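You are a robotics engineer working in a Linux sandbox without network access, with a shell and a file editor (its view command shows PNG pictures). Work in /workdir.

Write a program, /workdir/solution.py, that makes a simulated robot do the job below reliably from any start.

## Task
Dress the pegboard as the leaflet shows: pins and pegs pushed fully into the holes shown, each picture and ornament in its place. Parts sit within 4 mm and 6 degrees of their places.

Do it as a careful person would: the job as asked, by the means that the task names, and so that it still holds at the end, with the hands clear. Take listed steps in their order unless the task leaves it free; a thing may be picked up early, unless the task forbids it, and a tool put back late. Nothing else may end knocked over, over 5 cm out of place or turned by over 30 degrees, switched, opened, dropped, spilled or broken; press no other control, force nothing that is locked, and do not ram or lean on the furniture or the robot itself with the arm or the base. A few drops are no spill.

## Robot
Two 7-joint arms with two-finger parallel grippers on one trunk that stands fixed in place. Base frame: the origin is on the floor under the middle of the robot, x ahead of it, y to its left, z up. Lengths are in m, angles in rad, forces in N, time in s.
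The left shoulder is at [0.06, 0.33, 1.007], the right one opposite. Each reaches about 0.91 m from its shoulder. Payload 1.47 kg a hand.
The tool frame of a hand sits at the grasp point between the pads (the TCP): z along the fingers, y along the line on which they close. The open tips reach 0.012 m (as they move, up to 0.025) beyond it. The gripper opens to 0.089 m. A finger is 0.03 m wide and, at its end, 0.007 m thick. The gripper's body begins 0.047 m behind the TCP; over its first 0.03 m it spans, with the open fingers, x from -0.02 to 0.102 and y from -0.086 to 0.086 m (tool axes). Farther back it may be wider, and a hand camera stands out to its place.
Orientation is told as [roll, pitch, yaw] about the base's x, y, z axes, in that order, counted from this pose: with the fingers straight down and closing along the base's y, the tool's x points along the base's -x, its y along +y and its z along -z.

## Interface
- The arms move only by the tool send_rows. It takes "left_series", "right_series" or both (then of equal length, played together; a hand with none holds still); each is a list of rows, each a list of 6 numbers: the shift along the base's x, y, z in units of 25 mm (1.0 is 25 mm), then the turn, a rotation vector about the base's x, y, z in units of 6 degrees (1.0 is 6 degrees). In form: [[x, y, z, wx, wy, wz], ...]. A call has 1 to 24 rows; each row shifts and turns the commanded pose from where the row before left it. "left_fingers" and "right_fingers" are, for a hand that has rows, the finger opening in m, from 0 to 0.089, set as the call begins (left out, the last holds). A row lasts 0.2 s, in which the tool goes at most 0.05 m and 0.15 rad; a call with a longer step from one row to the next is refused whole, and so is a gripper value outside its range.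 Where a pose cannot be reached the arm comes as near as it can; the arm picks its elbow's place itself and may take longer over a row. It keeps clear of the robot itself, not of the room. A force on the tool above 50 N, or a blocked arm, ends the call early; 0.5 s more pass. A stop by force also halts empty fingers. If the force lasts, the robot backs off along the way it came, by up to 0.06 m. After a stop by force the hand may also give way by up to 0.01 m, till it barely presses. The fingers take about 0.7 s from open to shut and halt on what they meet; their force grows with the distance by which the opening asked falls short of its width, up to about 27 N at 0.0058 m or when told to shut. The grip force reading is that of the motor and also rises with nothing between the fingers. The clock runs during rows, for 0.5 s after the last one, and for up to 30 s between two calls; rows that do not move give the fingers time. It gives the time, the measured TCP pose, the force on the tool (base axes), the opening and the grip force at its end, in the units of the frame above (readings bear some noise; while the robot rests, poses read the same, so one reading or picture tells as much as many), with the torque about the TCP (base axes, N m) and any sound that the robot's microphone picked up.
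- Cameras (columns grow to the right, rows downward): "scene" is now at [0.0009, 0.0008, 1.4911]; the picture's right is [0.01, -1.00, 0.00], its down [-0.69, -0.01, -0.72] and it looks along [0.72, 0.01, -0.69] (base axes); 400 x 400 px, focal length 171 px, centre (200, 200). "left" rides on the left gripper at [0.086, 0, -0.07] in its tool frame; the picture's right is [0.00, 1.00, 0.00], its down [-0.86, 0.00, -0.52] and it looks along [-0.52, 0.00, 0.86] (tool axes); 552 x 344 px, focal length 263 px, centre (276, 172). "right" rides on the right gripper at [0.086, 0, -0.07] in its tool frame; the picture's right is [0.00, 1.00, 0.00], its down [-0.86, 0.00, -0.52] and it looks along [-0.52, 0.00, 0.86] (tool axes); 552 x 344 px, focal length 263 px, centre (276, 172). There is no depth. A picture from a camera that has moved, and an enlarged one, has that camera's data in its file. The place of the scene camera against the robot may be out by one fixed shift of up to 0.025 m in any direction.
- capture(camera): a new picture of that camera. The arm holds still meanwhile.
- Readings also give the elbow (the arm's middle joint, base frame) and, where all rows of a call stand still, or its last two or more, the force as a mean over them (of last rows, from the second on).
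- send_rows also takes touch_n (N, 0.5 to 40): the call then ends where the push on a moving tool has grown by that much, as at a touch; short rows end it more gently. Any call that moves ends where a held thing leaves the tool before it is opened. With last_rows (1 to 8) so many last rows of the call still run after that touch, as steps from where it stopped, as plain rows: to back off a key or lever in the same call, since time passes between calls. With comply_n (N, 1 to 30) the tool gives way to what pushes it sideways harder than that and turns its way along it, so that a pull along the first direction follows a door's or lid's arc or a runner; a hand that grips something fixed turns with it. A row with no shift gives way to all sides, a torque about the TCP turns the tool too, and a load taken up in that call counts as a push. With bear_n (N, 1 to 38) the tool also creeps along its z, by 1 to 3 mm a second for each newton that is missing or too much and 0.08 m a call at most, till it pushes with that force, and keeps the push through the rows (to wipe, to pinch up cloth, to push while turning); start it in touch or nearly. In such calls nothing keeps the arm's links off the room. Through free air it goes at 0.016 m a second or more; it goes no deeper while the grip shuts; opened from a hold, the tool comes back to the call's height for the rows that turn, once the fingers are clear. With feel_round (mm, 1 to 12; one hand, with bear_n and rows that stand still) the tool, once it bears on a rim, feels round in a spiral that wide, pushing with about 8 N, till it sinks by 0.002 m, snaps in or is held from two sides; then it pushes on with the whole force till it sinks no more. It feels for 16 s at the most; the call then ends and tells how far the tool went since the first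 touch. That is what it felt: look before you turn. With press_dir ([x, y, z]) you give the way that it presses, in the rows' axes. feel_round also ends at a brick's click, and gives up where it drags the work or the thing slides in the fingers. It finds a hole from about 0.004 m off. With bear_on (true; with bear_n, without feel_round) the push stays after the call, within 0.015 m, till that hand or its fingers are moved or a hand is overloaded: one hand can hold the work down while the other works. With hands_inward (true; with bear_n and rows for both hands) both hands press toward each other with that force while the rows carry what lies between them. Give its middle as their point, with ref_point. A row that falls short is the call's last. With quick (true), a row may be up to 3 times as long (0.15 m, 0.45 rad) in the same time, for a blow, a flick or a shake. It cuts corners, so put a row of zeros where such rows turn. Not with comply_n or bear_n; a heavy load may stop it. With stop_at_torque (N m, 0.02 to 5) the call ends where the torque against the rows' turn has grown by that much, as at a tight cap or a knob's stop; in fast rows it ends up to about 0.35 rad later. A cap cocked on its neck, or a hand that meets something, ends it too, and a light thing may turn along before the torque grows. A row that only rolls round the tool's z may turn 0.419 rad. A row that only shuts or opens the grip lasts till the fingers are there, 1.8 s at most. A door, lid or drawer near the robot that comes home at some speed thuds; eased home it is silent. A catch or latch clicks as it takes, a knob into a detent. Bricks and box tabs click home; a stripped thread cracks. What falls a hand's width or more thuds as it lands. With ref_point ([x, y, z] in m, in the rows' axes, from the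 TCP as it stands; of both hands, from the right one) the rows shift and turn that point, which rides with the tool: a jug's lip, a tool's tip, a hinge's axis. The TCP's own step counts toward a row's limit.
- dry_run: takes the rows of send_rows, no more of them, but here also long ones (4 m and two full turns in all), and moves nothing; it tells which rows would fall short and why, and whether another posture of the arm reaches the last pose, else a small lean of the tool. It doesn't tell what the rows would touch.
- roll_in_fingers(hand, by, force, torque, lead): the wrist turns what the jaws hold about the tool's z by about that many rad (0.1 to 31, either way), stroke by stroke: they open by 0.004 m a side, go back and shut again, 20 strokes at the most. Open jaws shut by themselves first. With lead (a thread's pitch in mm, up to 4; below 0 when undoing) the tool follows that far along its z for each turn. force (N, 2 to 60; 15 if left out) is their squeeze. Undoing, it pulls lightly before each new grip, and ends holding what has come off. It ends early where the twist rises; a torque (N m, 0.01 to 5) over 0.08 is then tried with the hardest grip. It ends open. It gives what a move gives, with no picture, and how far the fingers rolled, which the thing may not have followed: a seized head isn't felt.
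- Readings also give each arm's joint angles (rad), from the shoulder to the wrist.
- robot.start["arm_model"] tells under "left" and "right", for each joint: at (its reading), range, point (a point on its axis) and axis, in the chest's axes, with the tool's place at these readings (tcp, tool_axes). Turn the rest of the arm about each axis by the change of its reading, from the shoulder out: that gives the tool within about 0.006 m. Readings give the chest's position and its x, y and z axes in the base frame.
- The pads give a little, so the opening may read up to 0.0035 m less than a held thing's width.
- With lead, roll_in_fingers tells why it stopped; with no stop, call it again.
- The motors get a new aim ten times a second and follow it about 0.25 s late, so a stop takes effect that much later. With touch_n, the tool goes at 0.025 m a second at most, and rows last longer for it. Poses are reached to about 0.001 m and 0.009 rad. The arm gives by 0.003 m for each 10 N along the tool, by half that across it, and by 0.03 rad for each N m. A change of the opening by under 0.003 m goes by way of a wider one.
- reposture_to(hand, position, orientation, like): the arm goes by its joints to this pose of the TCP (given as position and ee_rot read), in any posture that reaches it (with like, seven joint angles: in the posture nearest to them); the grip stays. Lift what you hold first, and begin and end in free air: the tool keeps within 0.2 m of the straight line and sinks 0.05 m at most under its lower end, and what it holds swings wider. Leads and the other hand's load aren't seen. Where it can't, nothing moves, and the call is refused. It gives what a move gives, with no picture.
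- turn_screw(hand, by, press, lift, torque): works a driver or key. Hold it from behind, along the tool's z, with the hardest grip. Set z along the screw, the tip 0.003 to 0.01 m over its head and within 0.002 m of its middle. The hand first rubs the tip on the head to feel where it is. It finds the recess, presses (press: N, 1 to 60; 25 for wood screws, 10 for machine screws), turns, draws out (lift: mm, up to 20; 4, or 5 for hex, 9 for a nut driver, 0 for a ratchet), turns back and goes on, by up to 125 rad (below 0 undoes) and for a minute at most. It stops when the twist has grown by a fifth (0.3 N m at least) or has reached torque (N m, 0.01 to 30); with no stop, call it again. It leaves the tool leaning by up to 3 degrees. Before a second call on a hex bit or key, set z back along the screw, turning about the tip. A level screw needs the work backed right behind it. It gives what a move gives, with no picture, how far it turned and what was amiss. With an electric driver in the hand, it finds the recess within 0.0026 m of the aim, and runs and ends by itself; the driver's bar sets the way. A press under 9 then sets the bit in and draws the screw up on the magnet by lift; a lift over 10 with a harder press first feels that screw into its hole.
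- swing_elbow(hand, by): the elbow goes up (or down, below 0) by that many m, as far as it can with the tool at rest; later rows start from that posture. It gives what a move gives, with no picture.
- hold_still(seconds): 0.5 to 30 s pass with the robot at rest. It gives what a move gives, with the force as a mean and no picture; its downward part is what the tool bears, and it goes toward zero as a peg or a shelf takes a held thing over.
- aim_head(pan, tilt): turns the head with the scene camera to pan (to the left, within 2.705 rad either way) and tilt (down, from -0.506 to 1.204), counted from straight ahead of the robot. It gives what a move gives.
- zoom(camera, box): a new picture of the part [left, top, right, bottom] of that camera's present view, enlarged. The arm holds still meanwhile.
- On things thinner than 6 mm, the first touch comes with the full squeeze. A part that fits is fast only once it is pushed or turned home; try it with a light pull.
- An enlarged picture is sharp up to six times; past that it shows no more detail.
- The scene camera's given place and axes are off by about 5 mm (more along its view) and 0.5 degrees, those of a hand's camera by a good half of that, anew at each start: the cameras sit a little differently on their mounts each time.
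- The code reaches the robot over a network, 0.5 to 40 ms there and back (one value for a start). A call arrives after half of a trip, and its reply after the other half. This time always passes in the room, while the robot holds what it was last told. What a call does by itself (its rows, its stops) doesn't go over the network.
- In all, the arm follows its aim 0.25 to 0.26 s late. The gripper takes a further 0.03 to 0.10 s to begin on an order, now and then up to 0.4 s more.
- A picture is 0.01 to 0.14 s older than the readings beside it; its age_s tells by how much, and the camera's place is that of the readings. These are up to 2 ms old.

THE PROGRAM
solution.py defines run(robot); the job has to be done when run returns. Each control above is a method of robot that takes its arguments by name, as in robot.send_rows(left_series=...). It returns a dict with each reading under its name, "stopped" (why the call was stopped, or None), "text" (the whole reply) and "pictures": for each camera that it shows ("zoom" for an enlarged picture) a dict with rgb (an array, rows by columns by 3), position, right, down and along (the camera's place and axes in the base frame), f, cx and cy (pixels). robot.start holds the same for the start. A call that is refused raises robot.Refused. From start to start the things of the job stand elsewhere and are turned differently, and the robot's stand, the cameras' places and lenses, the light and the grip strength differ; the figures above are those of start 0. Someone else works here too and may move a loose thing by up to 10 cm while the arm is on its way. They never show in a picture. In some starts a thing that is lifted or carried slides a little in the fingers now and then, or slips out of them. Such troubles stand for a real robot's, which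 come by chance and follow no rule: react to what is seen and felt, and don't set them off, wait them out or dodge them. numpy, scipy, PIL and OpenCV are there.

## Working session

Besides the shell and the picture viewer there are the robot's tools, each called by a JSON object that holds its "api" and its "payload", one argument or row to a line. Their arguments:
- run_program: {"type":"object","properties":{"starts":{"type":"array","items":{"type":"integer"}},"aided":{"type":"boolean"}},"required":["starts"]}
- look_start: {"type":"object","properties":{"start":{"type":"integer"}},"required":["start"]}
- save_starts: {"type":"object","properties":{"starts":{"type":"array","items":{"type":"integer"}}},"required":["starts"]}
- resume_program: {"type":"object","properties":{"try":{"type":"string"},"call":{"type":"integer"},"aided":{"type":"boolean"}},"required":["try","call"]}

Start 0 reads:
clock: 0.0
left_position: [0.377, 0.1061, 1.2213]
left_ee_rot: [0.0, 0.0, 0.0]
left_wrist_force: [-0.4, -0.5, 0.2]
left_moment: [0.01, -0.02, 0.01]
left_grip_width: 0.0886
left_gripper_force: 0.0
left_joint angles: [0.777, -0.175, -0.134, 1.484, -0.024, 1.833, -2.503]
left_elbow: [0.067, 0.335, 1.3047]
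right_position: [0.3557, -0.1635, 1.1524]
right_ee_rot: [0.0, 0.0, 0.0]
right_wrist_force: [0.1, 0.4, 0.4]
right_moment: [0.0, -0.03, 0.02]
right_grip_width: 0.0891
right_gripper_force: 0.1
right_joint angles: [1.072, -0.471, -0.391, 1.913, -0.175, 1.667, -2.438]
right_elbow: [0.0335, -0.4153, 1.2881]
chest position: [0.0002, -0.0, 1.0071]
chest axes: [[1.0, 0.0, 0.0], [0.0, 1.0, 0.0], [0.0, 0.0, 1.0]]
head pan, tilt: [0.009, 0.763]
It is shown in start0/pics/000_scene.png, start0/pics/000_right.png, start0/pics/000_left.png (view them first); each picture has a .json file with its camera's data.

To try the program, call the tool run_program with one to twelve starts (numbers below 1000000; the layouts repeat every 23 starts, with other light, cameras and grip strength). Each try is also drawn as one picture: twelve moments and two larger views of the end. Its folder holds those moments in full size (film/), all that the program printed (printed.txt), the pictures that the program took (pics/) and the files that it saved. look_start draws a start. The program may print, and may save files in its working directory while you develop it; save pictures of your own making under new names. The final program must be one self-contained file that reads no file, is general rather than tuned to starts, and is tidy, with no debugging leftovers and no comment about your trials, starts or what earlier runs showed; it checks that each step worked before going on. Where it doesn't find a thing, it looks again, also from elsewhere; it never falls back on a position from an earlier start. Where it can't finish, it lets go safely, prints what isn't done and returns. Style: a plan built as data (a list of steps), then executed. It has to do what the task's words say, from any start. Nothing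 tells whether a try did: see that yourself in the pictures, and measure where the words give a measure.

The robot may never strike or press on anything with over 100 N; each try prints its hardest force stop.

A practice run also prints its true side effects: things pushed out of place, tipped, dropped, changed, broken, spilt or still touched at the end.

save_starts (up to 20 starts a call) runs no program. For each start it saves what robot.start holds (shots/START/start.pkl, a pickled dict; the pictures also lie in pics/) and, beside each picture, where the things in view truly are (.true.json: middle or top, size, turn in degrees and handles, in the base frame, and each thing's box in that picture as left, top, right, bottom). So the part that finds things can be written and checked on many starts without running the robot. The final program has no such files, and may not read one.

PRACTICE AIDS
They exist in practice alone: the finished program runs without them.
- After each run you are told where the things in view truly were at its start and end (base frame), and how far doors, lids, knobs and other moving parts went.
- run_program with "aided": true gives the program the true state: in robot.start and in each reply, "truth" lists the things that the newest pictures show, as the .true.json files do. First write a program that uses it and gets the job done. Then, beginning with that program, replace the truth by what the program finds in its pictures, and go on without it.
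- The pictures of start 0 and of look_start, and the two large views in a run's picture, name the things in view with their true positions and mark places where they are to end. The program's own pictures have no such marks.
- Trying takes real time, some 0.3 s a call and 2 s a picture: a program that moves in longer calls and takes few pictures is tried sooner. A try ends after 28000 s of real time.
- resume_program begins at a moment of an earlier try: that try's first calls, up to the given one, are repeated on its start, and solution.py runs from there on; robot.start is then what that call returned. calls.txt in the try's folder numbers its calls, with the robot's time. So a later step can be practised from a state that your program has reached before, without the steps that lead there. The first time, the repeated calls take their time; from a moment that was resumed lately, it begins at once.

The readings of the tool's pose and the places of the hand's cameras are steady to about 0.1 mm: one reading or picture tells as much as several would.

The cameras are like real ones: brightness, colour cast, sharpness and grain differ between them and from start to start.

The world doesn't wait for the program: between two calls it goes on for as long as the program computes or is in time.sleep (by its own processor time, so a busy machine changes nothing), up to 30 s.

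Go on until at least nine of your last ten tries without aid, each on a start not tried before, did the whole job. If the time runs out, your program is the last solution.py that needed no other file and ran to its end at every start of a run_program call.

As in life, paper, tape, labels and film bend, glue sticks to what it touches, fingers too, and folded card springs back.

```bash
cd /workdir; ls -laR . | head -50; cat start0/pics/*.json; nproc; free -g; python3 -c "import cv2, scipy, numpy; print(cv2.__version__, scipy.__version__, numpy.__version__)"
```

```text
.:
total 16
drwxr-xr-x  4 agent agent 4096 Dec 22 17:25 .
drwxr-xr-x 22 root  root  4096 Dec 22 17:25 ..
drwxr-xr-x  2 agent agent 4096 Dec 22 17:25 pics
drwxr-xr-x  3 agent agent 4096 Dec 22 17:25 start0

./pics:
total 8
drwxr-xr-x 2 agent agent 4096 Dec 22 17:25 .
drwxr-xr-x 4 agent agent 4096 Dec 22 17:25 ..

./start0:
total 12
drwxr-xr-x 3 agent agent 4096 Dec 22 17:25 .
drwxr-xr-x 4 agent agent 4096 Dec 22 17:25 ..
drwxr-xr-x 2 agent agent 4096 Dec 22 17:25 pics

./start0/pics:
total 748
drwxr-xr-x 2 agent agent   4096 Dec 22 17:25 .
drwxr-xr-x 3 agent agent   4096 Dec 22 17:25 ..
-rw-r--r-- 1 agent agent    195 Jan  1  1970 000_left.json
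-rw-r--r-- 1 agent agent 260991 Jan  1  1970 000_left.png
-rw-r--r-- 1 agent agent    197 Jan  1  1970 000_right.json
-rw-r--r-- 1 agent agent 262699 Jan  1  1970 000_right.png
-rw-r--r-- 1 agent agent    195 Jan  1  1970 000_scene.json
-rw-r--r-- 1 agent agent 216599 Jan  1  1970 000_scene.png
{"position": [0.2901, 0.106, 1.2912], "right": [-0.0002, 1.0, 0.0007], "down": [0.8567, -0.0001, 0.5159], "along": [0.5159, 0.0007, -0.8567], "f": 263.4, "cx": 276.0, "cy": 172.0, "age_s": 0.042}{"position": [0.2702, -0.1634, 1.2219], "right": [-0.0001, 1.0, 0.0005], "down": [0.8566, -0.0001, 0.5159], "along": [0.5159, 0.0004, -0.8566], "f": 263.4, "cx": 276.0, "cy": 172.0, "age_s": 0.042}{"position": [0.0009, 0.0008, 1.4911], "right": [0.0079, -1.0, 0.0], "down": [-0.6914, -0.0055, -0.7224], "along": [0.7224, 0.0057, -0.6914], "f": 171.3, "cx": 200.0, "cy": 200.0, "age_s": 0.054}2
               total        used        free      shared  buff/cache   available
Mem:               3           0           3           0           0           3
Swap:              0           0           0
4.12.0 1.16.1 2.3.5
```

View /workdir/start0/pics/000_scene.png

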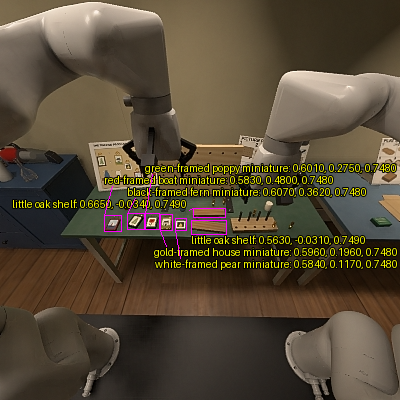

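View /workdir/start0/pics/000_right.png

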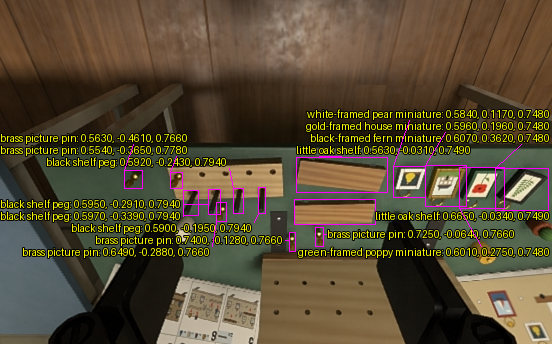

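View /workdir/start0/pics/000_left.png

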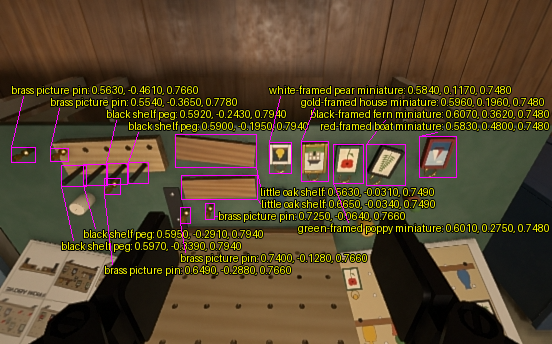

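{"api": "save_starts", "payload": {
  "starts": [0,1,2,3,4,5,6,7,8,9,10,11]
}}

```text
shots/0: start.pkl, pics/000_scene.true.json, pics/000_right.true.json, pics/000_left.true.json
shots/1: start.pkl, pics/000_scene.true.json, pics/000_right.true.json, pics/000_left.true.json
shots/2: start.pkl, pics/000_scene.true.json, pics/000_right.true.json, pics/000_left.true.json
shots/3: start.pkl, pics/000_scene.true.json, pics/000_right.true.json, pics/000_left.true.json
shots/4: start.pkl, pics/000_scene.true.json, pics/000_right.true.json, pics/000_left.true.json
shots/5: start.pkl, pics/000_scene.true.json, pics/000_right.true.json, pics/000_left.true.json
shots/6: start.pkl, pics/000_scene.true.json, pics/000_right.true.json, pics/000_left.true.json
shots/7: start.pkl, pics/000_scene.true.json, pics/000_right.true.json, pics/000_left.true.json
shots/8: start.pkl, pics/000_scene.true.json, pics/000_right.true.json, pics/000_left.true.json
shots/9: start.pkl, pics/000_scene.true.json, pics/000_right.true.json, pics/000_left.true.json
shots/10: start.pkl, pics/000_scene.true.json, pics/000_right.true.json, pics/000_left.true.json
shots/11: start.pkl, pics/000_scene.true.json, pics/000_right.true.json, pics/000_left.true.json
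```

{"api": "look_start", "payload": {
  "start": 1
}}

```text
clock: 0.0
left_position: [0.384, 0.0773, 1.2239]
left_ee_rot: [0.0, 0.0, 0.0]
left_wrist_force: [0.3, -1.0, 0.6]
left_moment: [0.01, -0.03, -0.02]
left_grip_width: 0.0888
left_gripper_force: 0.1
left_joint angles: [0.578, -0.091, 0.077, 1.386, 0.007, 1.845, -2.485]
left_elbow: [0.0814, 0.3149, 1.3042]
right_position: [0.3199, -0.2256, 1.2206]
right_ee_rot: [0.0, 0.0, 0.0]
right_wrist_force: [0.0, -0.9, 0.9]
right_moment: [0.0, -0.02, 0.02]
right_grip_width: 0.0886
right_gripper_force: 0.1
right_joint angles: [1.197, -0.613, -0.436, 1.758, -0.264, 1.939, -2.405]
right_elbow: [0.0346, -0.4602, 1.2738]
chest position: [0.0002, -0.0001, 1.007]
chest axes: [[1.0, 0.0, 0.0], [0.0, 1.0, 0.0], [0.0, 0.0, 1.0]]
head pan, tilt: [0.024, 0.773]
pictures: runs/002_start1/pics/000_scene.png, runs/002_start1/pics/000_right.png, runs/002_start1/pics/000_left.png
```

```bash
cd /workdir; ls -R shots/0; cat shots/0/pics/000_left.true.json; echo; cat shots/0/pics/000_right.true.json; echo; cat shots/0/pics/000_scene.true.json; python3 -c "
import pickle
d=pickle.load(open('shots/0/start.pkl','rb'))
for k,v in d.items():
    if k=='pictures':
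        for c,p in v.items(): print(c,{a:(b if a!='rgb' else b.shape) for a,b in p.items()})
    else: print(k,repr(v))
"
```

```text
shots/0:
pics
start.pkl

shots/0/pics:
000_left.json
000_left.png
000_left.true.json
000_right.json
000_right.png
000_right.true.json
000_scene.json
000_scene.png
000_scene.true.json
{"time_s": 0.0, "things": [{"name": "black shelf peg", "centre": [0.59, -0.195, 0.794], "size": [0.012, 0.012, 0.084], "yaw": -87.0, "tilt": 0, "foot_top_z": [0.752, 0.836], "box": [128, 162, 148, 183]}, {"name": "black shelf peg", "centre": [0.592, -0.243, 0.794], "size": [0.012, 0.012, 0.084], "yaw": -87.0, "tilt": 0, "foot_top_z": [0.752, 0.836], "box": [106, 163, 127, 184]}, {"name": "black shelf peg", "centre": [0.595, -0.291, 0.794], "size": [0.012, 0.012, 0.084], "yaw": -87.0, "tilt": 0, "foot_top_z": [0.752, 0.836], "box": [83, 164, 107, 185]}, {"name": "black shelf peg", "centre": [0.597, -0.339, 0.794], "size": [0.012, 0.012, 0.084], "yaw": -87.0, "tilt": 0, "foot_top_z": [0.752, 0.836], "box": [61, 165, 86, 186]}, {"name": "little oak shelf", "centre": [0.563, -0.031, 0.749], "size": [0.18, 0.056, 0.018], "yaw": -97.0, "tilt": 0, "foot_top_z": [0.74, 0.758], "box": [175, 134, 256, 167]}, {"name": "little oak shelf", "centre": [0.665, -0.034, 0.749], "size": [0.18, 0.056, 0.018], "yaw": -88.0, "tilt": 0, "foot_top_z": [0.74, 0.758], "box": [181, 175, 257, 199]}, {"name": "brass picture pin", "centre": [0.725, -0.064, 0.766], "size": [0.016, 0.016, 0.053], "yaw": -101.0, "tilt": 0, "foot_top_z": [0.74, 0.793], "box": [205, 203, 214, 219]}, {"name": "black-framed fern miniature", "centre": [0.607, 0.362, 0.748], "size": [0.058, 0.016, 0.104], "yaw": -106.0, "tilt": 90, "foot_top_z": [0.74, 0.756], "box": [366, 144, 405, 185]}, {"name": "brass picture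 pin", "centre": [0.74, -0.128, 0.766], "size": [0.016, 0.016, 0.053], "yaw": -72.0, "tilt": 0, "foot_top_z": [0.74, 0.793], "box": [180, 207, 190, 223]}, {"name": "gold-framed house miniature", "centre": [0.596, 0.196, 0.748], "size": [0.058, 0.016, 0.104], "yaw": -88.0, "tilt": 90, "foot_top_z": [0.74, 0.756], "box": [301, 141, 328, 181]}, {"name": "brass picture pin", "centre": [0.554, -0.365, 0.778], "size": [0.016, 0.016, 0.053], "yaw": 132.0, "tilt": 0, "foot_top_z": [0.752, 0.805], "box": [50, 148, 68, 161]}, {"name": "white-framed pear miniature", "centre": [0.584, 0.117, 0.748], "size": [0.05, 0.016, 0.078], "yaw": -90.0, "tilt": 90, "foot_top_z": [0.74, 0.756], "box": [269, 142, 291, 173]}, {"name": "brass picture pin", "centre": [0.649, -0.288, 0.766], "size": [0.016, 0.016, 0.053], "yaw": 159.0, "tilt": 0, "foot_top_z": [0.74, 0.793], "box": [104, 178, 120, 194]}, {"name": "red-framed boat miniature", "centre": [0.583, 0.48, 0.748], "size": [0.058, 0.016, 0.104], "yaw": -89.0, "tilt": 90, "foot_top_z": [0.74, 0.756], "box": [419, 136, 456, 177]}, {"name": "brass picture pin", "centre": [0.563, -0.461, 0.766], "size": [0.016, 0.016, 0.053], "yaw": -142.0, "tilt": 0, "foot_top_z": [0.74, 0.793], "box": [11, 147, 35, 162]}, {"name": "green-framed poppy miniature", "centre": [0.601, 0.275, 0.748], "size": [0.058, 0.016, 0.104], "yaw": -90.0, "tilt": 90, "foot_top_z": [0.74, 0.756], "box": [333, 144, 363, 183]}]}
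{"time_s": 0.0, "things": [{"name": "black shelf peg", "centre": [0.59, -0.195, 0.794], "size": [0.012, 0.012, 0.084], "yaw": -87.0, "tilt": 0, "foot_top_z": [0.752, 0.836], "box": [258, 187, 265, 213]}, {"name": "black shelf peg", "centre": [0.592, -0.243, 0.794], "size": [0.012, 0.012, 0.084], "yaw": -87.0, "tilt": 0, "foot_top_z": [0.752, 0.836], "box": [233, 188, 243, 213]}, {"name": "black shelf peg", "centre": [0.595, -0.291, 0.794], "size": [0.012, 0.012, 0.084], "yaw": -87.0, "tilt": 0, "foot_top_z": [0.752, 0.836], "box": [208, 189, 220, 214]}, {"name": "black shelf peg", "centre": [0.597, -0.339, 0.794], "size": [0.012, 0.012, 0.084], "yaw": -87.0, "tilt": 0, "foot_top_z": [0.752, 0.836], "box": [183, 190, 198, 215]}, {"name": "little oak shelf", "centre": [0.563, -0.031, 0.749], "size": [0.18, 0.056, 0.018], "yaw": -97.0, "tilt": 0, "foot_top_z": [0.74, 0.758], "box": [296, 157, 387, 192]}, {"name": "little oak shelf", "centre": [0.665, -0.034, 0.749], "size": [0.18, 0.056, 0.018], "yaw": -88.0, "tilt": 0, "foot_top_z": [0.74, 0.758], "box": [294, 199, 375, 224]}, {"name": "brass picture pin", "centre": [0.725, -0.064, 0.766], "size": [0.016, 0.016, 0.053], "yaw": -101.0, "tilt": 0, "foot_top_z": [0.74, 0.793], "box": [315, 227, 323, 246]}, {"name": "black-framed fern miniature", "centre": [0.607, 0.362, 0.748], "size": [0.058, 0.016, 0.104], "yaw": -106.0, "tilt": 90, "foot_top_z": [0.74, 0.756], "box": [495, 168, 548, 210]}, {"name": "brass picture pin", "centre": [0.74, -0.128, 0.766], "size": [0.016, 0.016, 0.053], "yaw": -72.0, "tilt": 0, "foot_top_z": [0.74, 0.793], "box": [289, 232, 295, 251]}, {"name": "gold-framed house miniature", "centre": [0.596, 0.196, 0.748], "size": [0.058, 0.016, 0.104], "yaw": -88.0, "tilt": 90, "foot_top_z": [0.74, 0.756], "box":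 [425, 165, 466, 206]}, {"name": "brass picture pin", "centre": [0.554, -0.365, 0.778], "size": [0.016, 0.016, 0.053], "yaw": 132.0, "tilt": 0, "foot_top_z": [0.752, 0.805], "box": [170, 172, 182, 188]}, {"name": "white-framed pear miniature", "centre": [0.584, 0.117, 0.748], "size": [0.05, 0.016, 0.078], "yaw": -90.0, "tilt": 90, "foot_top_z": [0.74, 0.756], "box": [393, 166, 425, 197]}, {"name": "brass picture pin", "centre": [0.649, -0.288, 0.766], "size": [0.016, 0.016, 0.053], "yaw": 159.0, "tilt": 0, "foot_top_z": [0.74, 0.793], "box": [216, 202, 226, 221]}, {"name": "red-framed boat miniature", "centre": [0.583, 0.48, 0.748], "size": [0.058, 0.016, 0.104], "yaw": -89.0, "tilt": 90, "foot_top_z": [0.74, 0.756]}, {"name": "brass picture pin", "centre": [0.563, -0.461, 0.766], "size": [0.016, 0.016, 0.053], "yaw": -142.0, "tilt": 0, "foot_top_z": [0.74, 0.793], "box": [124, 170, 142, 188]}, {"name": "green-framed poppy miniature", "centre": [0.601, 0.275, 0.748], "size": [0.058, 0.016, 0.104], "yaw": -90.0, "tilt": 90, "foot_top_z": [0.74, 0.756], "box": [459, 167, 504, 208]}]}
{"time_s": 0.0, "things": [{"name": "black shelf peg", "centre": [0.59, -0.195, 0.794], "size": [0.012, 0.012, 0.084], "yaw": -87.0, "tilt": 0, "foot_top_z": [0.752, 0.836]}, {"name": "black shelf peg", "centre": [0.592, -0.243, 0.794], "size": [0.012, 0.012, 0.084], "yaw": -87.0, "tilt": 0, "foot_top_z": [0.752, 0.836]}, {"name": "black shelf peg", "centre": [0.595, -0.291, 0.794], "size": [0.012, 0.012, 0.084], "yaw": -87.0, "tilt": 0, "foot_top_z": [0.752, 0.836]}, {"name": "black shelf peg", "centre": [0.597, -0.339, 0.794], "size": [0.012, 0.012, 0.084], "yaw": -87.0, "tilt": 0, "foot_top_z": [0.752, 0.836]}, {"name": "little oak shelf", "centre": [0.563, -0.031, 0.749], "size": [0.18, 0.056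, 0.018], "yaw": -97.0, "tilt": 0, "foot_top_z": [0.74, 0.758], "box": [191, 220, 226, 234]}, {"name": "little oak shelf", "centre": [0.665, -0.034, 0.749], "size": [0.18, 0.056, 0.018], "yaw": -88.0, "tilt": 0, "foot_top_z": [0.74, 0.758], "box": [193, 208, 225, 217]}, {"name": "brass picture pin", "centre": [0.725, -0.064, 0.766], "size": [0.016, 0.016, 0.053], "yaw": -101.0, "tilt": 0, "foot_top_z": [0.74, 0.793]}, {"name": "black-framed fern miniature", "centre": [0.607, 0.362, 0.748], "size": [0.058, 0.016, 0.104], "yaw": -106.0, "tilt": 90, "foot_top_z": [0.74, 0.756], "box": [127, 213, 144, 229]}, {"name": "brass picture pin", "centre": [0.74, -0.128, 0.766], "size": [0.016, 0.016, 0.053], "yaw": -72.0, "tilt": 0, "foot_top_z": [0.74, 0.793]}, {"name": "gold-framed house miniature", "centre": [0.596, 0.196, 0.748], "size": [0.058, 0.016, 0.104], "yaw": -88.0, "tilt": 90, "foot_top_z": [0.74, 0.756], "box": [160, 214, 172, 230]}, {"name": "brass picture pin", "centre": [0.554, -0.365, 0.778], "size": [0.016, 0.016, 0.053], "yaw": 132.0, "tilt": 0, "foot_top_z": [0.752, 0.805]}, {"name": "white-framed pear miniature", "centre": [0.584, 0.117, 0.748], "size": [0.05, 0.016, 0.078], "yaw": -90.0, "tilt": 90, "foot_top_z": [0.74, 0.756], "box": [175, 218, 186, 230]}, {"name": "brass picture pin", "centre": [0.649, -0.288, 0.766], "size": [0.016, 0.016, 0.053], "yaw": 159.0, "tilt": 0, "foot_top_z": [0.74, 0.793]}, {"name": "red-framed boat miniature", "centre": [0.583, 0.48, 0.748], "size": [0.058, 0.016, 0.104], "yaw": -89.0, "tilt": 90, "foot_top_z": [0.74, 0.756], "box": [104, 215, 121, 231]}, {"name": "brass picture pin", "centre": [0.563, -0.461, 0.766], "size": [0.016, 0.016, 0.053], "yaw": -142.0, "tilt": 0, "foot_top_z": [0.74, 0.793]}, {"name": "green-framed poppy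 miniature", "centre": [0.601, 0.275, 0.748], "size": [0.058, 0.016, 0.104], "yaw": -90.0, "tilt": 90, "foot_top_z": [0.74, 0.756], "box": [145, 213, 159, 229]}]}stopped None
text 'clock: 0.0\nleft_position: [0.377, 0.1061, 1.2213]\nleft_ee_rot: [0.0, 0.0, 0.0]\nleft_wrist_force: [-0.4, -0.5, 0.2]\nleft_moment: [0.01, -0.02, 0.01]\nleft_grip_width: 0.0886\nleft_gripper_force: 0.0\nleft_joint angles: [0.777, -0.175, -0.134, 1.484, -0.024, 1.833, -2.503]\nleft_elbow: [0.067, 0.335, 1.3047]\nright_position: [0.3557, -0.1635, 1.1524]\nright_ee_rot: [0.0, 0.0, 0.0]\nright_wrist_force: [0.1, 0.4, 0.4]\nright_moment: [0.0, -0.03, 0.02]\nright_grip_width: 0.0891\nright_gripper_force: 0.1\nright_joint angles: [1.072, -0.471, -0.391, 1.913, -0.175, 1.667, -2.438]\nright_elbow: [0.0335, -0.4153, 1.2881]\nchest position: [0.0002, -0.0, 1.0071]\nchest axes: [[1.0, 0.0, 0.0], [0.0, 1.0, 0.0], [0.0, 0.0, 1.0]]\nhead pan, tilt: [0.009, 0.763]'
clock 0.0
left_position [0.377, 0.1061, 1.2213]
left_ee_rot [0.0, 0.0, 0.0]
left_wrist_force [-0.4, -0.5, 0.2]
left_moment [0.01, -0.02, 0.01]
left_grip_width 0.0886
left_gripper_force 0.0
left_joint angles [0.777, -0.175, -0.134, 1.484, -0.024, 1.833, -2.503]
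left_elbow [0.067, 0.335, 1.3047]
right_position [0.3557, -0.1635, 1.1524]
right_ee_rot [0.0, 0.0, 0.0]
right_wrist_force [0.1, 0.4, 0.4]
right_moment [0.0, -0.03, 0.02]
right_grip_width 0.0891
right_gripper_force 0.1
right_joint angles [1.072, -0.471, -0.391, 1.913, -0.175, 1.667, -2.438]
right_elbow [0.0335, -0.4153, 1.2881]
chest position [0.0002, -0.0, 1.0071]
chest axes [[1.0, 0.0, 0.0], [0.0, 1.0, 0.0], [0.0, 0.0, 1.0]]
head pan, tilt [0.009, 0.763]
scene {'position': array([9.0000e-04, 8.0000e-04, 1.4911e+00]), 'right': array([ 0.0079, -1.    ,  0.    ]), 'down': array([-0.6914, -0.0055, -0.7224]), 'along': array([ 0.7224,  0.0057, -0.6914]), 'f': 171.3, 'cx': 200.0, 'cy': 200.0, 'age_s': 0.054, 'rgb': (400, 400, 3)}
right {'position': array([ 0.2702, -0.1634,  1.2219]), 'right': array([-1.e-04,  1.e+00,  5.e-04]), 'down': array([ 8.566e-01, -1.000e-04,  5.159e-01]), 'along': array([ 5.159e-01,  4.000e-04, -8.566e-01]), 'f': 263.4, 'cx': 276.0, 'cy': 172.0, 'age_s': 0.042, 'rgb': (344, 552, 3)}
left {'position': array([0.2901, 0.106 , 1.2912]), 'right': array([-2.e-04,  1.e+00,  7.e-04]), 'down': array([ 8.567e-01, -1.000e-04,  5.159e-01]), 'along': array([ 5.159e-01,  7.000e-04, -8.567e-01]), 'f': 263.4, 'cx': 276.0, 'cy': 172.0, 'age_s': 0.042, 'rgb': (344, 552, 3)}
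arm_model {'left': {'at': [0.77685, -0.17523, -0.13474, 1.48283, -0.02443, 1.83242, -2.50367], 'range': [[-3.05433, 3.05433], [-2.02458, 2.05949], [-3.05433, 3.05433], [-0.05236, 3.15905], [-3.05433, 3.05433], [-1.65806, 3.10669], [-3.05433, 3.05433]], 'point': [[0.06, 0.33, 0.0], [0.06, 0.33, 0.0], [0.0236, 0.3658, 0.2885], [0.0651, 0.3349, 0.2976], [0.3159, 0.1513, 0.461], [0.3159, 0.1513, 0.461], [0.3769, 0.1061, 0.364]], 'axis': [[0.0, 0.0, -1.0], [0.701, 0.7132, 0.0], [0.1243, -0.1222, -0.9847], [0.6003, 0.7994, -0.0234], [-0.7761, 0.5752, -0.2586], [0.5955, 0.8034, 0.0001], [-0.0001, -0.0001, 1.0]], 'slides': [False, False, False, False, False, False, False], 'tcp': [0.3769, 0.1061, 0.2142], 'tool_axes': [[-1.0, -0.0001, -0.0001], [-0.0001, 1.0, 0.0001], [0.0001, 0.0001, -1.0]]}, 'right': {'at': [1.07163, -0.47054, -0.39043, 1.91271, -0.17418, 1.66714, -2.4384], 'range': [[-3.05433, 3.05433], [-2.02458, 2.05949], [-3.05433, 3.05433], [-0.05236, 3.15905], [-3.05433, 3.05433], [-1.65806, 3.10669], [-3.05433, 3.05433]], 'point': [[0.06, -0.33, 0.0], [0.06, -0.33, 0.0], [-0.0036, -0.4466, 0.2612], [0.0347, -0.4182, 0.2832], [0.2978, -0.2127, 0.3921], [0.2978, -0.2127, 0.3921], [0.3558, -0.1636, 0.2951]], 'axis': [[0.0, 0.0, 1.0], [-0.878, 0.4786, 0.0], [-0.217, -0.3981, 0.8913], [-0.6496, 0.7405, 0.1726], [0.7593, 0.6437, 0.0961], [-0.6467, 0.7628, 0.0001], [0.0, 0.0, -1.0]], 'slides': [False, False, False, False, False, False, False], 'tcp': [0.3558, -0.1636, 0.1453], 'tool_axes': [[-1.0, 0.0, 0.0], [0.0, 1.0, 0.0], [0.0, 0.0, -1.0]]}}
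```

View /workdir/runs/002_start1/pics/000_scene.png

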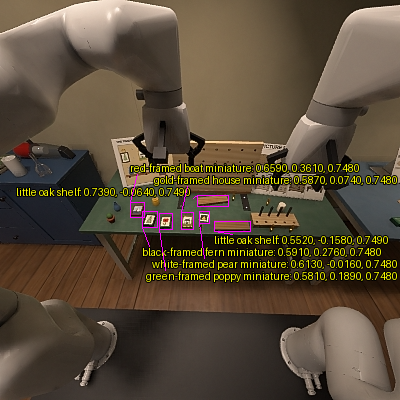

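```bash
cd /workdir; cat > solution.py <<'EOF'
import numpy as np, json, pickle
def run(robot):
    s = robot.start
    print(s.keys())
    print(json.dumps(s.get('truth'))[:6000])
    # arms aside
    lp = np.array(s['left_position']); rp = np.array(s['right_position'])
    dl = (np.array([0.30,0.50,1.15])-lp)/0.025/12
    dr = (np.array([0.30,-0.50,1.15])-rp)/0.025/12
    r = robot.send_rows(left_series=[list(dl)+[0,0,0]]*12, right_series=[list(dr)+[0,0,0]]*12)
    print(r['text']); print(r.keys(), r['pictures'].keys())
    r = robot.aim_head(pan=0.0, tilt=0.65)
    print(r['text'])
    r = robot.capture(camera='scene')
    print(r['text'])
    print(json.dumps(r.get('truth')))
    for box in ([70,130,330,290],[80,150,170,240],[160,150,260,250],[240,150,330,240],[90,210,190,270],[180,200,300,270]):
        r = robot.zoom(camera='scene', box=box)
        print(r['text'])
        print({k:(v if k!='rgb' else v.shape) for k,v in r['pictures']['zoom'].items()})
EOF
```

```text
(no output)
```

{"api": "run_program", "payload": {
  "starts": [0],
  "aided": true
}}

```text
start 0: the program ran to its end; ended at 4 s after 9 calls; force stops 0; side effects: none; picture: runs/003_start0/film.png
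truly, at the start (base frame, m): black shelf peg middle [0.59, -0.195, 0.794], turned -87.0 degrees; black shelf peg middle [0.592, -0.243, 0.794], turned -87.0 degrees; black shelf peg middle [0.595, -0.291, 0.794], turned -87.0 degrees; black shelf peg middle [0.597, -0.339, 0.794], turned -87.0 degrees; little oak shelf middle [0.563, -0.031, 0.749], turned -97.0 degrees; little oak shelf middle [0.665, -0.034, 0.749], turned -88.0 degrees; brass picture pin middle [0.725, -0.064, 0.766], turned -101.0 degrees; black-framed fern miniature middle [0.607, 0.362, 0.748], turned -106.0 degrees; brass picture pin middle [0.74, -0.128, 0.766], turned -72.0 degrees; gold-framed house miniature middle [0.596, 0.196, 0.748], turned -88.0 degrees; brass picture pin middle [0.554, -0.365, 0.778], turned 132.0 degrees; white-framed pear miniature middle [0.584, 0.117, 0.748], turned -90.0 degrees; brass picture pin middle [0.649, -0.288, 0.766], turned 159.0 degrees; red-framed boat miniature middle [0.583, 0.48, 0.748], turned -89.0 degrees; brass picture pin middle [0.563, -0.461, 0.766], turned -142.0 degrees; green-framed poppy miniature middle [0.601, 0.275, 0.748], turned -90.0 degrees
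truly, at the end (base frame, m): black shelf peg middle [0.59, -0.195, 0.794], turned -87.0 degrees; black shelf peg middle [0.592, -0.243, 0.794], turned -87.0 degrees; black shelf peg middle [0.595, -0.291, 0.794], turned -87.0 degrees; black shelf peg middle [0.597, -0.339, 0.794], turned -87.0 degrees; little oak shelf middle [0.563, -0.031, 0.749], turned -97.0 degrees; little oak shelf middle [0.665, -0.034, 0.749], turned -88.0 degrees; brass picture pin middle [0.725, -0.064, 0.766], turned -101.0 degrees; black-framed fern miniature middle [0.607, 0.362, 0.748], turned -106.0 degrees; brass picture pin middle [0.74, -0.128, 0.766], turned -72.0 degrees; gold-framed house miniature middle [0.596, 0.196, 0.748], turned -88.0 degrees; brass picture pin middle [0.554, -0.365, 0.778], turned 132.0 degrees; white-framed pear miniature middle [0.584, 0.117, 0.748], turned -90.0 degrees; brass picture pin middle [0.649, -0.288, 0.766], turned 159.0 degrees; red-framed boat miniature middle [0.583, 0.48, 0.748], turned -89.0 degrees; brass picture pin middle [0.563, -0.461, 0.766], turned -142.0 degrees; green-framed poppy miniature middle [0.601, 0.275, 0.748], turned -90.0 degrees
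e-framed pear miniature", "centre": [0.584, 0.117, 0.748], "size": [0.05, 0.016, 0.078], "yaw": -90.0, "tilt": 90, "foot_top_z": [0.74, 0.756]}, {"name": "brass picture pin", "centre": [0.649, -0.288, 0.766], "size": [0.016, 0.016, 0.053], "yaw": 159.0, "tilt": 0, "foot_top_z": [0.74, 0.793]}, {"name": "red-framed boat miniature", "centre": [0.583, 0.48, 0.748], "size": [0.058, 0.016, 0.104], "yaw": -89.0, "tilt": 90, "foot_top_z": [0.74, 0.756]}, {"name": "brass picture pin", "centre": [0.563, -0.461, 0.766], "size": [0.016, 0.016, 0.053], "yaw": -142.0, "tilt": 0, "foot_top_z": [0.74, 0.793]}, {"name": "green-framed poppy miniature", "centre": [0.601, 0.275, 0.748], "size": [0.058, 0.016, 0.104], "yaw": -90.0, "tilt": 90, "foot_top_z": [0.74, 0.756]}]
1.54 times; it has an f, cx and cy of its own
{'position': array([0.0075, 0.    , 1.5033]), 'right': array([ 0., -1.,  0.]), 'down': array([-0.6038,  0.    , -0.7971]), 'along': array([ 0.7971,  0.    , -0.6038]), 'f': 263.5, 'cx': 200.0, 'cy': 184.6, 'age_s': 0.054, 'rgb': (400, 400, 3)}
4.44 times; it has an f, cx and cy of its own
{'position': array([0.0075, 0.    , 1.5033]), 'right': array([ 0., -1.,  0.]), 'down': array([-0.6038,  0.    , -0.7971]), 'along': array([ 0.7971,  0.    , -0.6038]), 'f': 761.3, 'cx': 533.3, 'cy': 222.2, 'age_s': 0.04, 'rgb': (400, 400, 3)}
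4.00 times; it has an f, cx and cy of its own
{'position': array([0.0075, 0.    , 1.5033]), 'right': array([ 0., -1.,  0.]), 'down': array([-0.6038,  0.    , -0.7972]), 'along': array([ 0.7972,  0.    , -0.6038]), 'f': 685.2, 'cx': 160.0, 'cy': 200.0, 'age_s': 0.037, 'rgb': (400, 400, 3)}
4.44 times; it has an f, cx and cy of its own
{'position': array([0.0075, 0.    , 1.5033]), 'right': array([ 0., -1.,  0.]), 'down': array([-0.6038,  0.    , -0.7972]), 'along': array([ 0.7972,  0.    , -0.6038]), 'f': 761.3, 'cx': -177.8, 'cy': 222.2, 'age_s': 0.023, 'rgb': (400, 400, 3)}
4.00 times; it has an f, cx and cy of its own
{'position': array([0.0075, 0.    , 1.5033]), 'right': array([ 0., -1.,  0.]), 'down': array([-0.6038,  0.    , -0.7972]), 'along': array([ 0.7972,  0.    , -0.6038]), 'f': 685.2, 'cx': 440.0, 'cy': 40.0, 'age_s': 0.043, 'rgb': (400, 400, 3)}
3.33 times; it has an f, cx and cy of its own
{'position': array([0.0075, 0.    , 1.5033]), 'right': array([ 0., -1.,  0.]), 'down': array([-0.6038,  0.    , -0.7972]), 'along': array([ 0.7972,  0.    , -0.6038]), 'f': 571.0, 'cx': 66.7, 'cy': 83.3, 'age_s': 0.03, 'rgb': (400, 400, 3)}
```

```bash
cd /workdir; ls -R runs/003_start0; cat runs/003_start0/calls.txt; cut -c1-400 runs/003_start0/printed.txt | head -70
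```

```text
runs/003_start0:
calls.txt
film
film.png
pics
printed.txt
solution.py

runs/003_start0/film:
00_0s.png
01_0s.png
02_0s.png
03_4s.png
04_4s.png
05_4s.png
06_4s.png
07_4s.png
08_4s.png
09_4s.png
10_4s.png
11_4s.png

runs/003_start0/pics:
000_left.json
000_left.png
000_right.json
000_right.png
000_scene.json
000_scene.png
003_scene.json
003_scene.png
004_zoom.json
004_zoom.png
005_zoom.json
005_zoom.png
006_zoom.json
006_zoom.png
007_zoom.json
007_zoom.png
008_zoom.json
008_zoom.png
009_zoom.json
009_zoom.png
1 2.9 s send_rows
2 4.0 s aim_head
3 4.0 s capture
4 4.0 s zoom
5 4.1 s zoom
6 4.1 s zoom
7 4.1 s zoom
8 4.1 s zoom
9 4.2 s zoom
dict_keys(['stopped', 'text', 'clock', 'left_position', 'left_ee_rot', 'left_wrist_force', 'left_moment', 'left_grip_width', 'left_gripper_force', 'left_joint angles', 'left_elbow', 'right_position', 'right_ee_rot', 'right_wrist_force', 'right_moment', 'right_grip_width', 'right_gripper_force', 'right_joint angles', 'right_elbow', 'chest position', 'chest axes', 'head pan, tilt', 'truth', 'picture
[{"name": "black shelf peg", "centre": [0.59, -0.195, 0.794], "size": [0.012, 0.012, 0.084], "yaw": -87.0, "tilt": 0, "foot_top_z": [0.752, 0.836]}, {"name": "black shelf peg", "centre": [0.592, -0.243, 0.794], "size": [0.012, 0.012, 0.084], "yaw": -87.0, "tilt": 0, "foot_top_z": [0.752, 0.836]}, {"name": "black shelf peg", "centre": [0.595, -0.291, 0.794], "size": [0.012, 0.012, 0.084], "yaw": -8
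clock: 2.9
left_position: [0.2983, 0.5016, 1.1496]
left_ee_rot: [-0.003, 0.0, 0.0]
left_wrist_force: [0.4, -0.3, 1.4]
left_moment: [-0.01, 0.05, -0.03]
left_grip_width: 0.0886
left_gripper_force: 0.1
left_joint angles: [1.002, -1.114, -0.658, 1.95, -0.679, 2.089, -2.852]
left_elbow: [-0.0443, 0.5529, 1.1756]
right_position: [0.2987, -0.5012, 1.1474]
right_ee_rot: [0.004, -0.002, 0.0]
right_wrist_force: [0.0, 0.0, 0.2]
right_moment: [0.03, 0.02, 0.0]
right_grip_width: 0.0891
right_gripper_force: 0.0
right_joint angles: [1.031, -1.138, -0.654, 1.953, -0.695, 2.105, -2.826]
right_elbow: [-0.042, -0.5628, 1.1692]
left joints allow a turn about the tool's z of: [0.873, -6.283]
right joints allow a turn about the tool's z of: [6.283, -0.873]
chest position: [0.0003, -0.0, 1.0071]
chest axes: [[1.0, 0.0, -0.0001], [0.0, 1.0, 0.0], [0.0001, 0.0, 1.0]]
head pan, tilt: [0.009, 0.763]
dict_keys(['stopped', 'text', 'clock', 'left_position', 'left_ee_rot', 'left_wrist_force', 'left_moment', 'left_grip_width', 'left_gripper_force', 'left_joint angles', 'left_elbow', 'right_position', 'right_ee_rot', 'right_wrist_force', 'right_moment', 'right_grip_width', 'right_gripper_force', 'right_joint angles', 'right_elbow', "left joints allow a turn about the tool's z of", "right joints all
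clock: 4.0
left_position: [0.2983, 0.5014, 1.1499]
left_ee_rot: [0.0, 0.0, 0.0]
left_wrist_force: [0.2, -0.1, -0.6]
left_moment: [0.04, -0.01, 0.03]
left_grip_width: 0.0886
left_gripper_force: 0.0
left_joint angles: [1.0, -1.11, -0.656, 1.95, -0.681, 2.089, -2.852]
left_elbow: [-0.0443, 0.5529, 1.1756]
right_position: [0.2989, -0.5007, 1.1476]
right_ee_rot: [0.0, 0.0, 0.0]
right_wrist_force: [0.1, -0.1, -0.5]
right_moment: [0.03, -0.02, -0.03]
right_grip_width: 0.0891
right_gripper_force: 0.2
right_joint angles: [1.031, -1.134, -0.653, 1.953, -0.695, 2.107, -2.826]
right_elbow: [-0.0387, -0.5594, 1.1678]
chest position: [0.0002, -0.0, 1.0071]
chest axes: [[1.0, 0.0, 0.0], [0.0, 1.0, 0.0], [0.0, 0.0, 1.0]]
head pan, tilt: [0.0, 0.648]
taken
[{"name": "black shelf peg", "centre": [0.59, -0.195, 0.794], "size": [0.012, 0.012, 0.084], "yaw": -87.0, "tilt": 0, "foot_top_z": [0.752, 0.836]}, {"name": "black shelf peg", "centre": [0.592, -0.243, 0.794], "size": [0.012, 0.012, 0.084], "yaw": -87.0, "tilt": 0, "foot_top_z": [0.752, 0.836]}, {"name": "black shelf peg", "centre": [0.595, -0.291, 0.794], "size": [0.012, 0.012, 0.084], "yaw": -8
1.54 times; it has an f, cx and cy of its own
{'position': array([0.0075, 0.    , 1.5033]), 'right': array([ 0., -1.,  0.]), 'down': array([-0.6038,  0.    , -0.7971]), 'along': array([ 0.7971,  0.    , -0.6038]), 'f': 263.5, 'cx': 200.0, 'cy': 184.6, 'age_s': 0.054, 'rgb': (400, 400, 3)}
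4.44 times; it has an f, cx and cy of its own
{'position': array([0.0075, 0.    , 1.5033]), 'right': array([ 0., -1.,  0.]), 'down': array([-0.6038,  0.    , -0.7971]), 'along': array([ 0.7971,  0.    , -0.6038]), 'f': 761.3, 'cx': 533.3, 'cy': 222.2, 'age_s': 0.04, 'rgb': (400, 400, 3)}
4.00 times; it has an f, cx and cy of its own
{'position': array([0.0075, 0.    , 1.5033]), 'right': array([ 0., -1.,  0.]), 'down': array([-0.6038,  0.    , -0.7972]), 'along': array([ 0.7972,  0.    , -0.6038]), 'f': 685.2, 'cx': 160.0, 'cy': 200.0, 'age_s': 0.037, 'rgb': (400, 400, 3)}
4.44 times; it has an f, cx and cy of its own
{'position': array([0.0075, 0.    , 1.5033]), 'right': array([ 0., -1.,  0.]), 'down': array([-0.6038,  0.    , -0.7972]), 'along': array([ 0.7972,  0.    , -0.6038]), 'f': 761.3, 'cx': -177.8, 'cy': 222.2, 'age_s': 0.023, 'rgb': (400, 400, 3)}
4.00 times; it has an f, cx and cy of its own
{'position': array([0.0075, 0.    , 1.5033]), 'right': array([ 0., -1.,  0.]), 'down': array([-0.6038,  0.    , -0.7972]), 'along': array([ 0.7972,  0.    , -0.6038]), 'f': 685.2, 'cx': 440.0, 'cy': 40.0, 'age_s': 0.043, 'rgb': (400, 400, 3)}
3.33 times; it has an f, cx and cy of its own
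{'position': array([0.0075, 0.    , 1.5033]), 'right': array([ 0., -1.,  0.]), 'down': array([-0.6038,  0.    , -0.7972]), 'along': array([ 0.7972,  0.    , -0.6038]), 'f': 571.0, 'cx': 66.7, 'cy': 83.3, 'age_s': 0.03, 'rgb': (400, 400, 3)}
```

View /workdir/runs/003_start0/film.png

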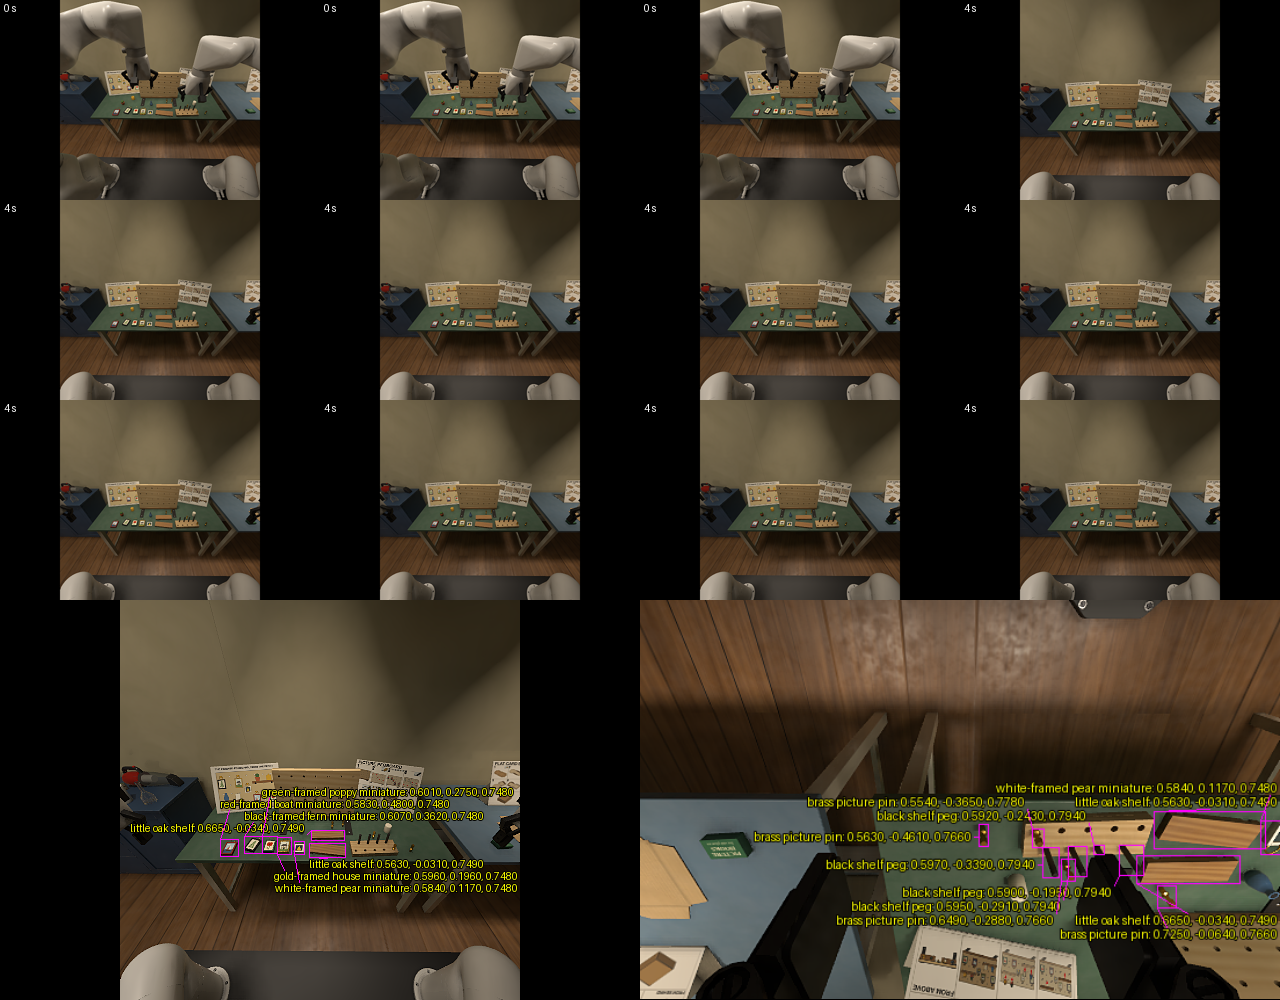

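```bash
cd /workdir; cat > montage.py <<'EOF'
import sys, cv2, numpy as np
def montage(files, out, cols=2, scale=1.0):
    ims=[cv2.imread(f) if isinstance(f,str) else f for f in files]
    if scale!=1: ims=[cv2.resize(i,None,fx=scale,fy=scale,interpolation=cv2.INTER_CUBIC if scale>1 else cv2.INTER_AREA) for i in ims]
    h=max(i.shape[0] for i in ims); w=max(i.shape[1] for i in ims)
    rows=(len(ims)+cols-1)//cols
    M=np.zeros((rows*h,cols*w,3),np.uint8)
    for k,i in enumerate(ims):
        M[(k//cols)*h:(k//cols)*h+i.shape[0],(k%cols)*w:(k%cols)*w+i.shape[1]]=i
    cv2.imwrite(out,M)
if __name__=='__main__':
    montage(sys.argv[4:],sys.argv[1],int(sys.argv[2]),float(sys.argv[3]))
EOF
mkdir -p v; python3 montage.py v/a.png 3 1.5 runs/003_start0/pics/00[4-9]_zoom.png
```

```text
(no output)
```

View /workdir/v/a.png

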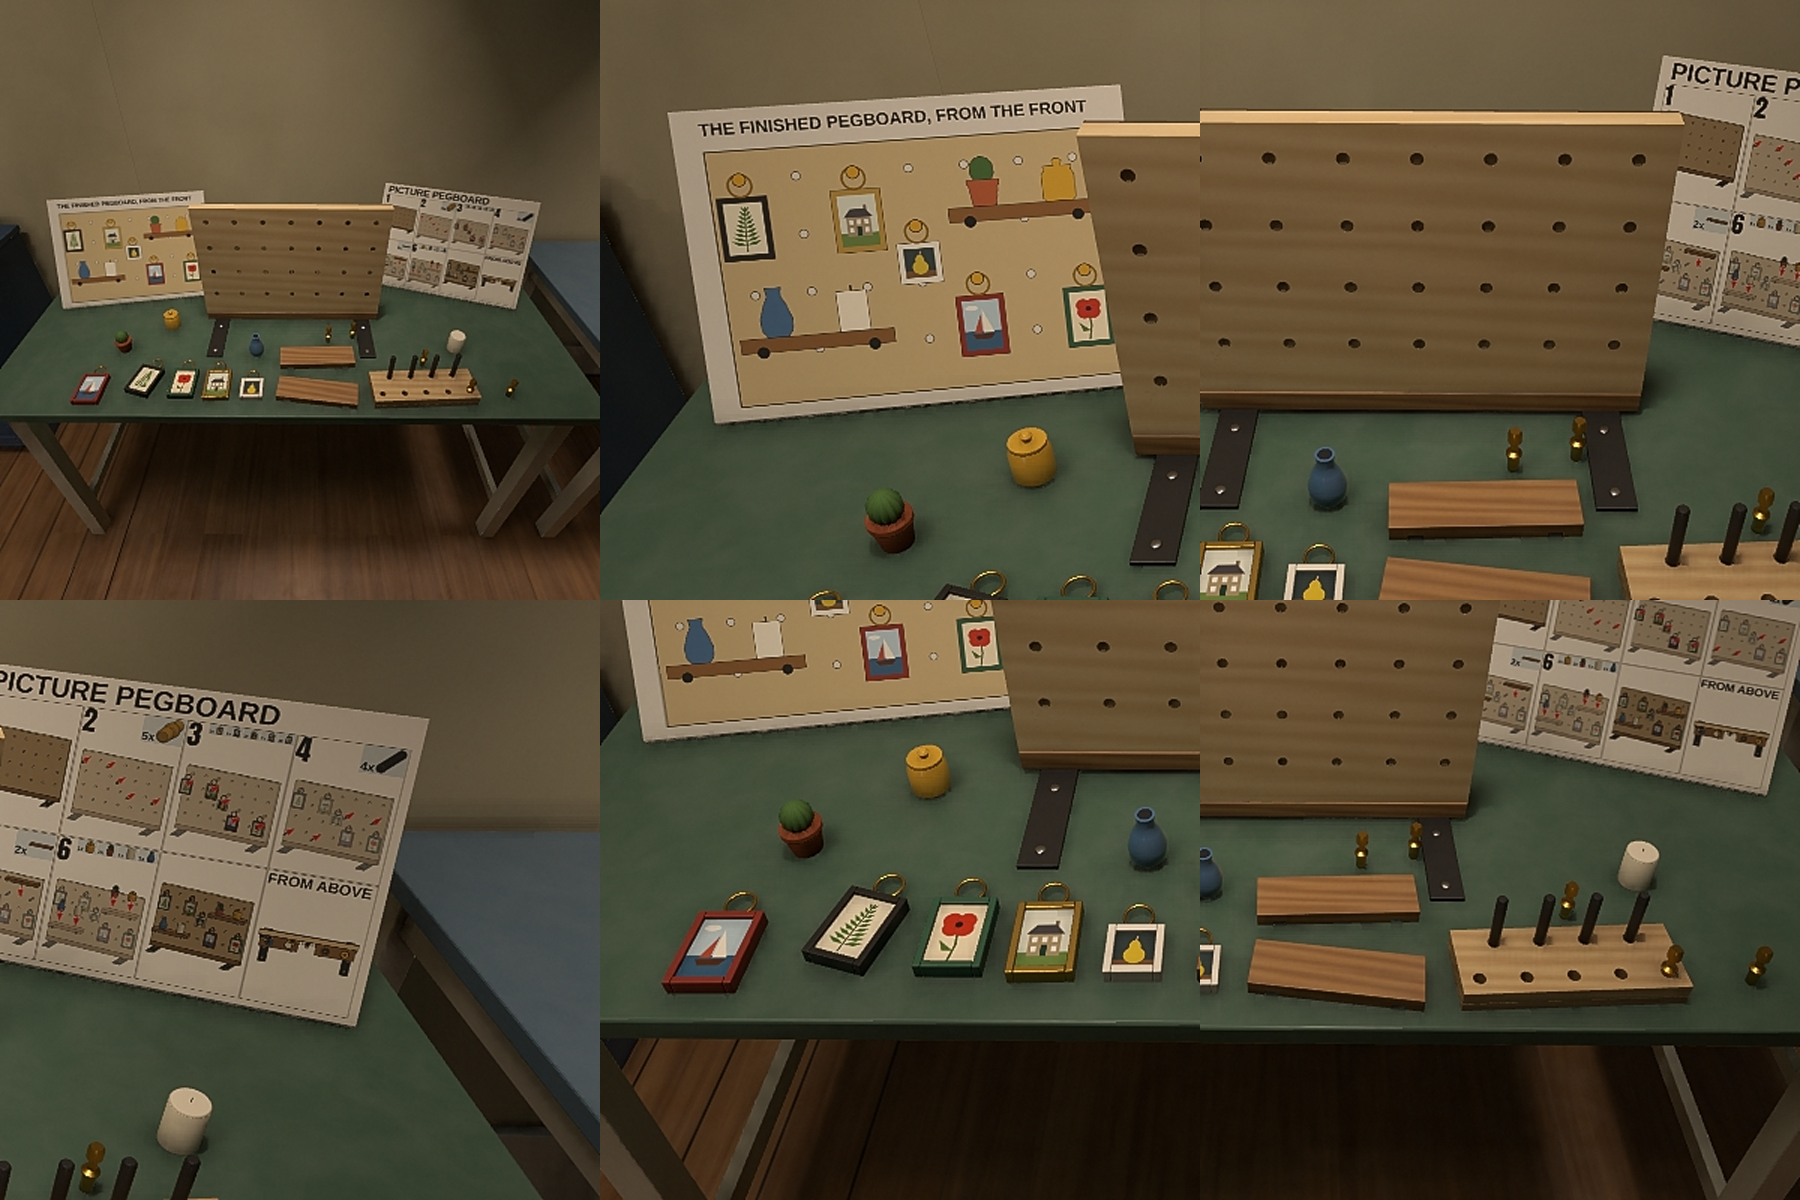

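```bash
cd /workdir; cat > solution.py <<'EOF'
import numpy as np, json, pickle
def run(robot):
    s = robot.start
    lp = np.array(s['left_position']); rp = np.array(s['right_position'])
    dl = (np.array([0.30,0.50,1.15])-lp)/0.025/12
    dr = (np.array([0.30,-0.50,1.15])-rp)/0.025/12
    r = robot.send_rows(left_series=[list(dl)+[0,0,0]]*12, right_series=[list(dr)+[0,0,0]]*12)
    r = robot.aim_head(pan=0.0, tilt=0.65)
    out=[]
    for box in ([70,110,330,370],[70,160,170,260],[150,160,250,260],[230,160,330,260]):
        r = robot.zoom(camera='scene', box=box)
        out.append(r)
    pickle.dump(out,open('out.pkl','wb'))
EOF
```

```text
(no output)
```

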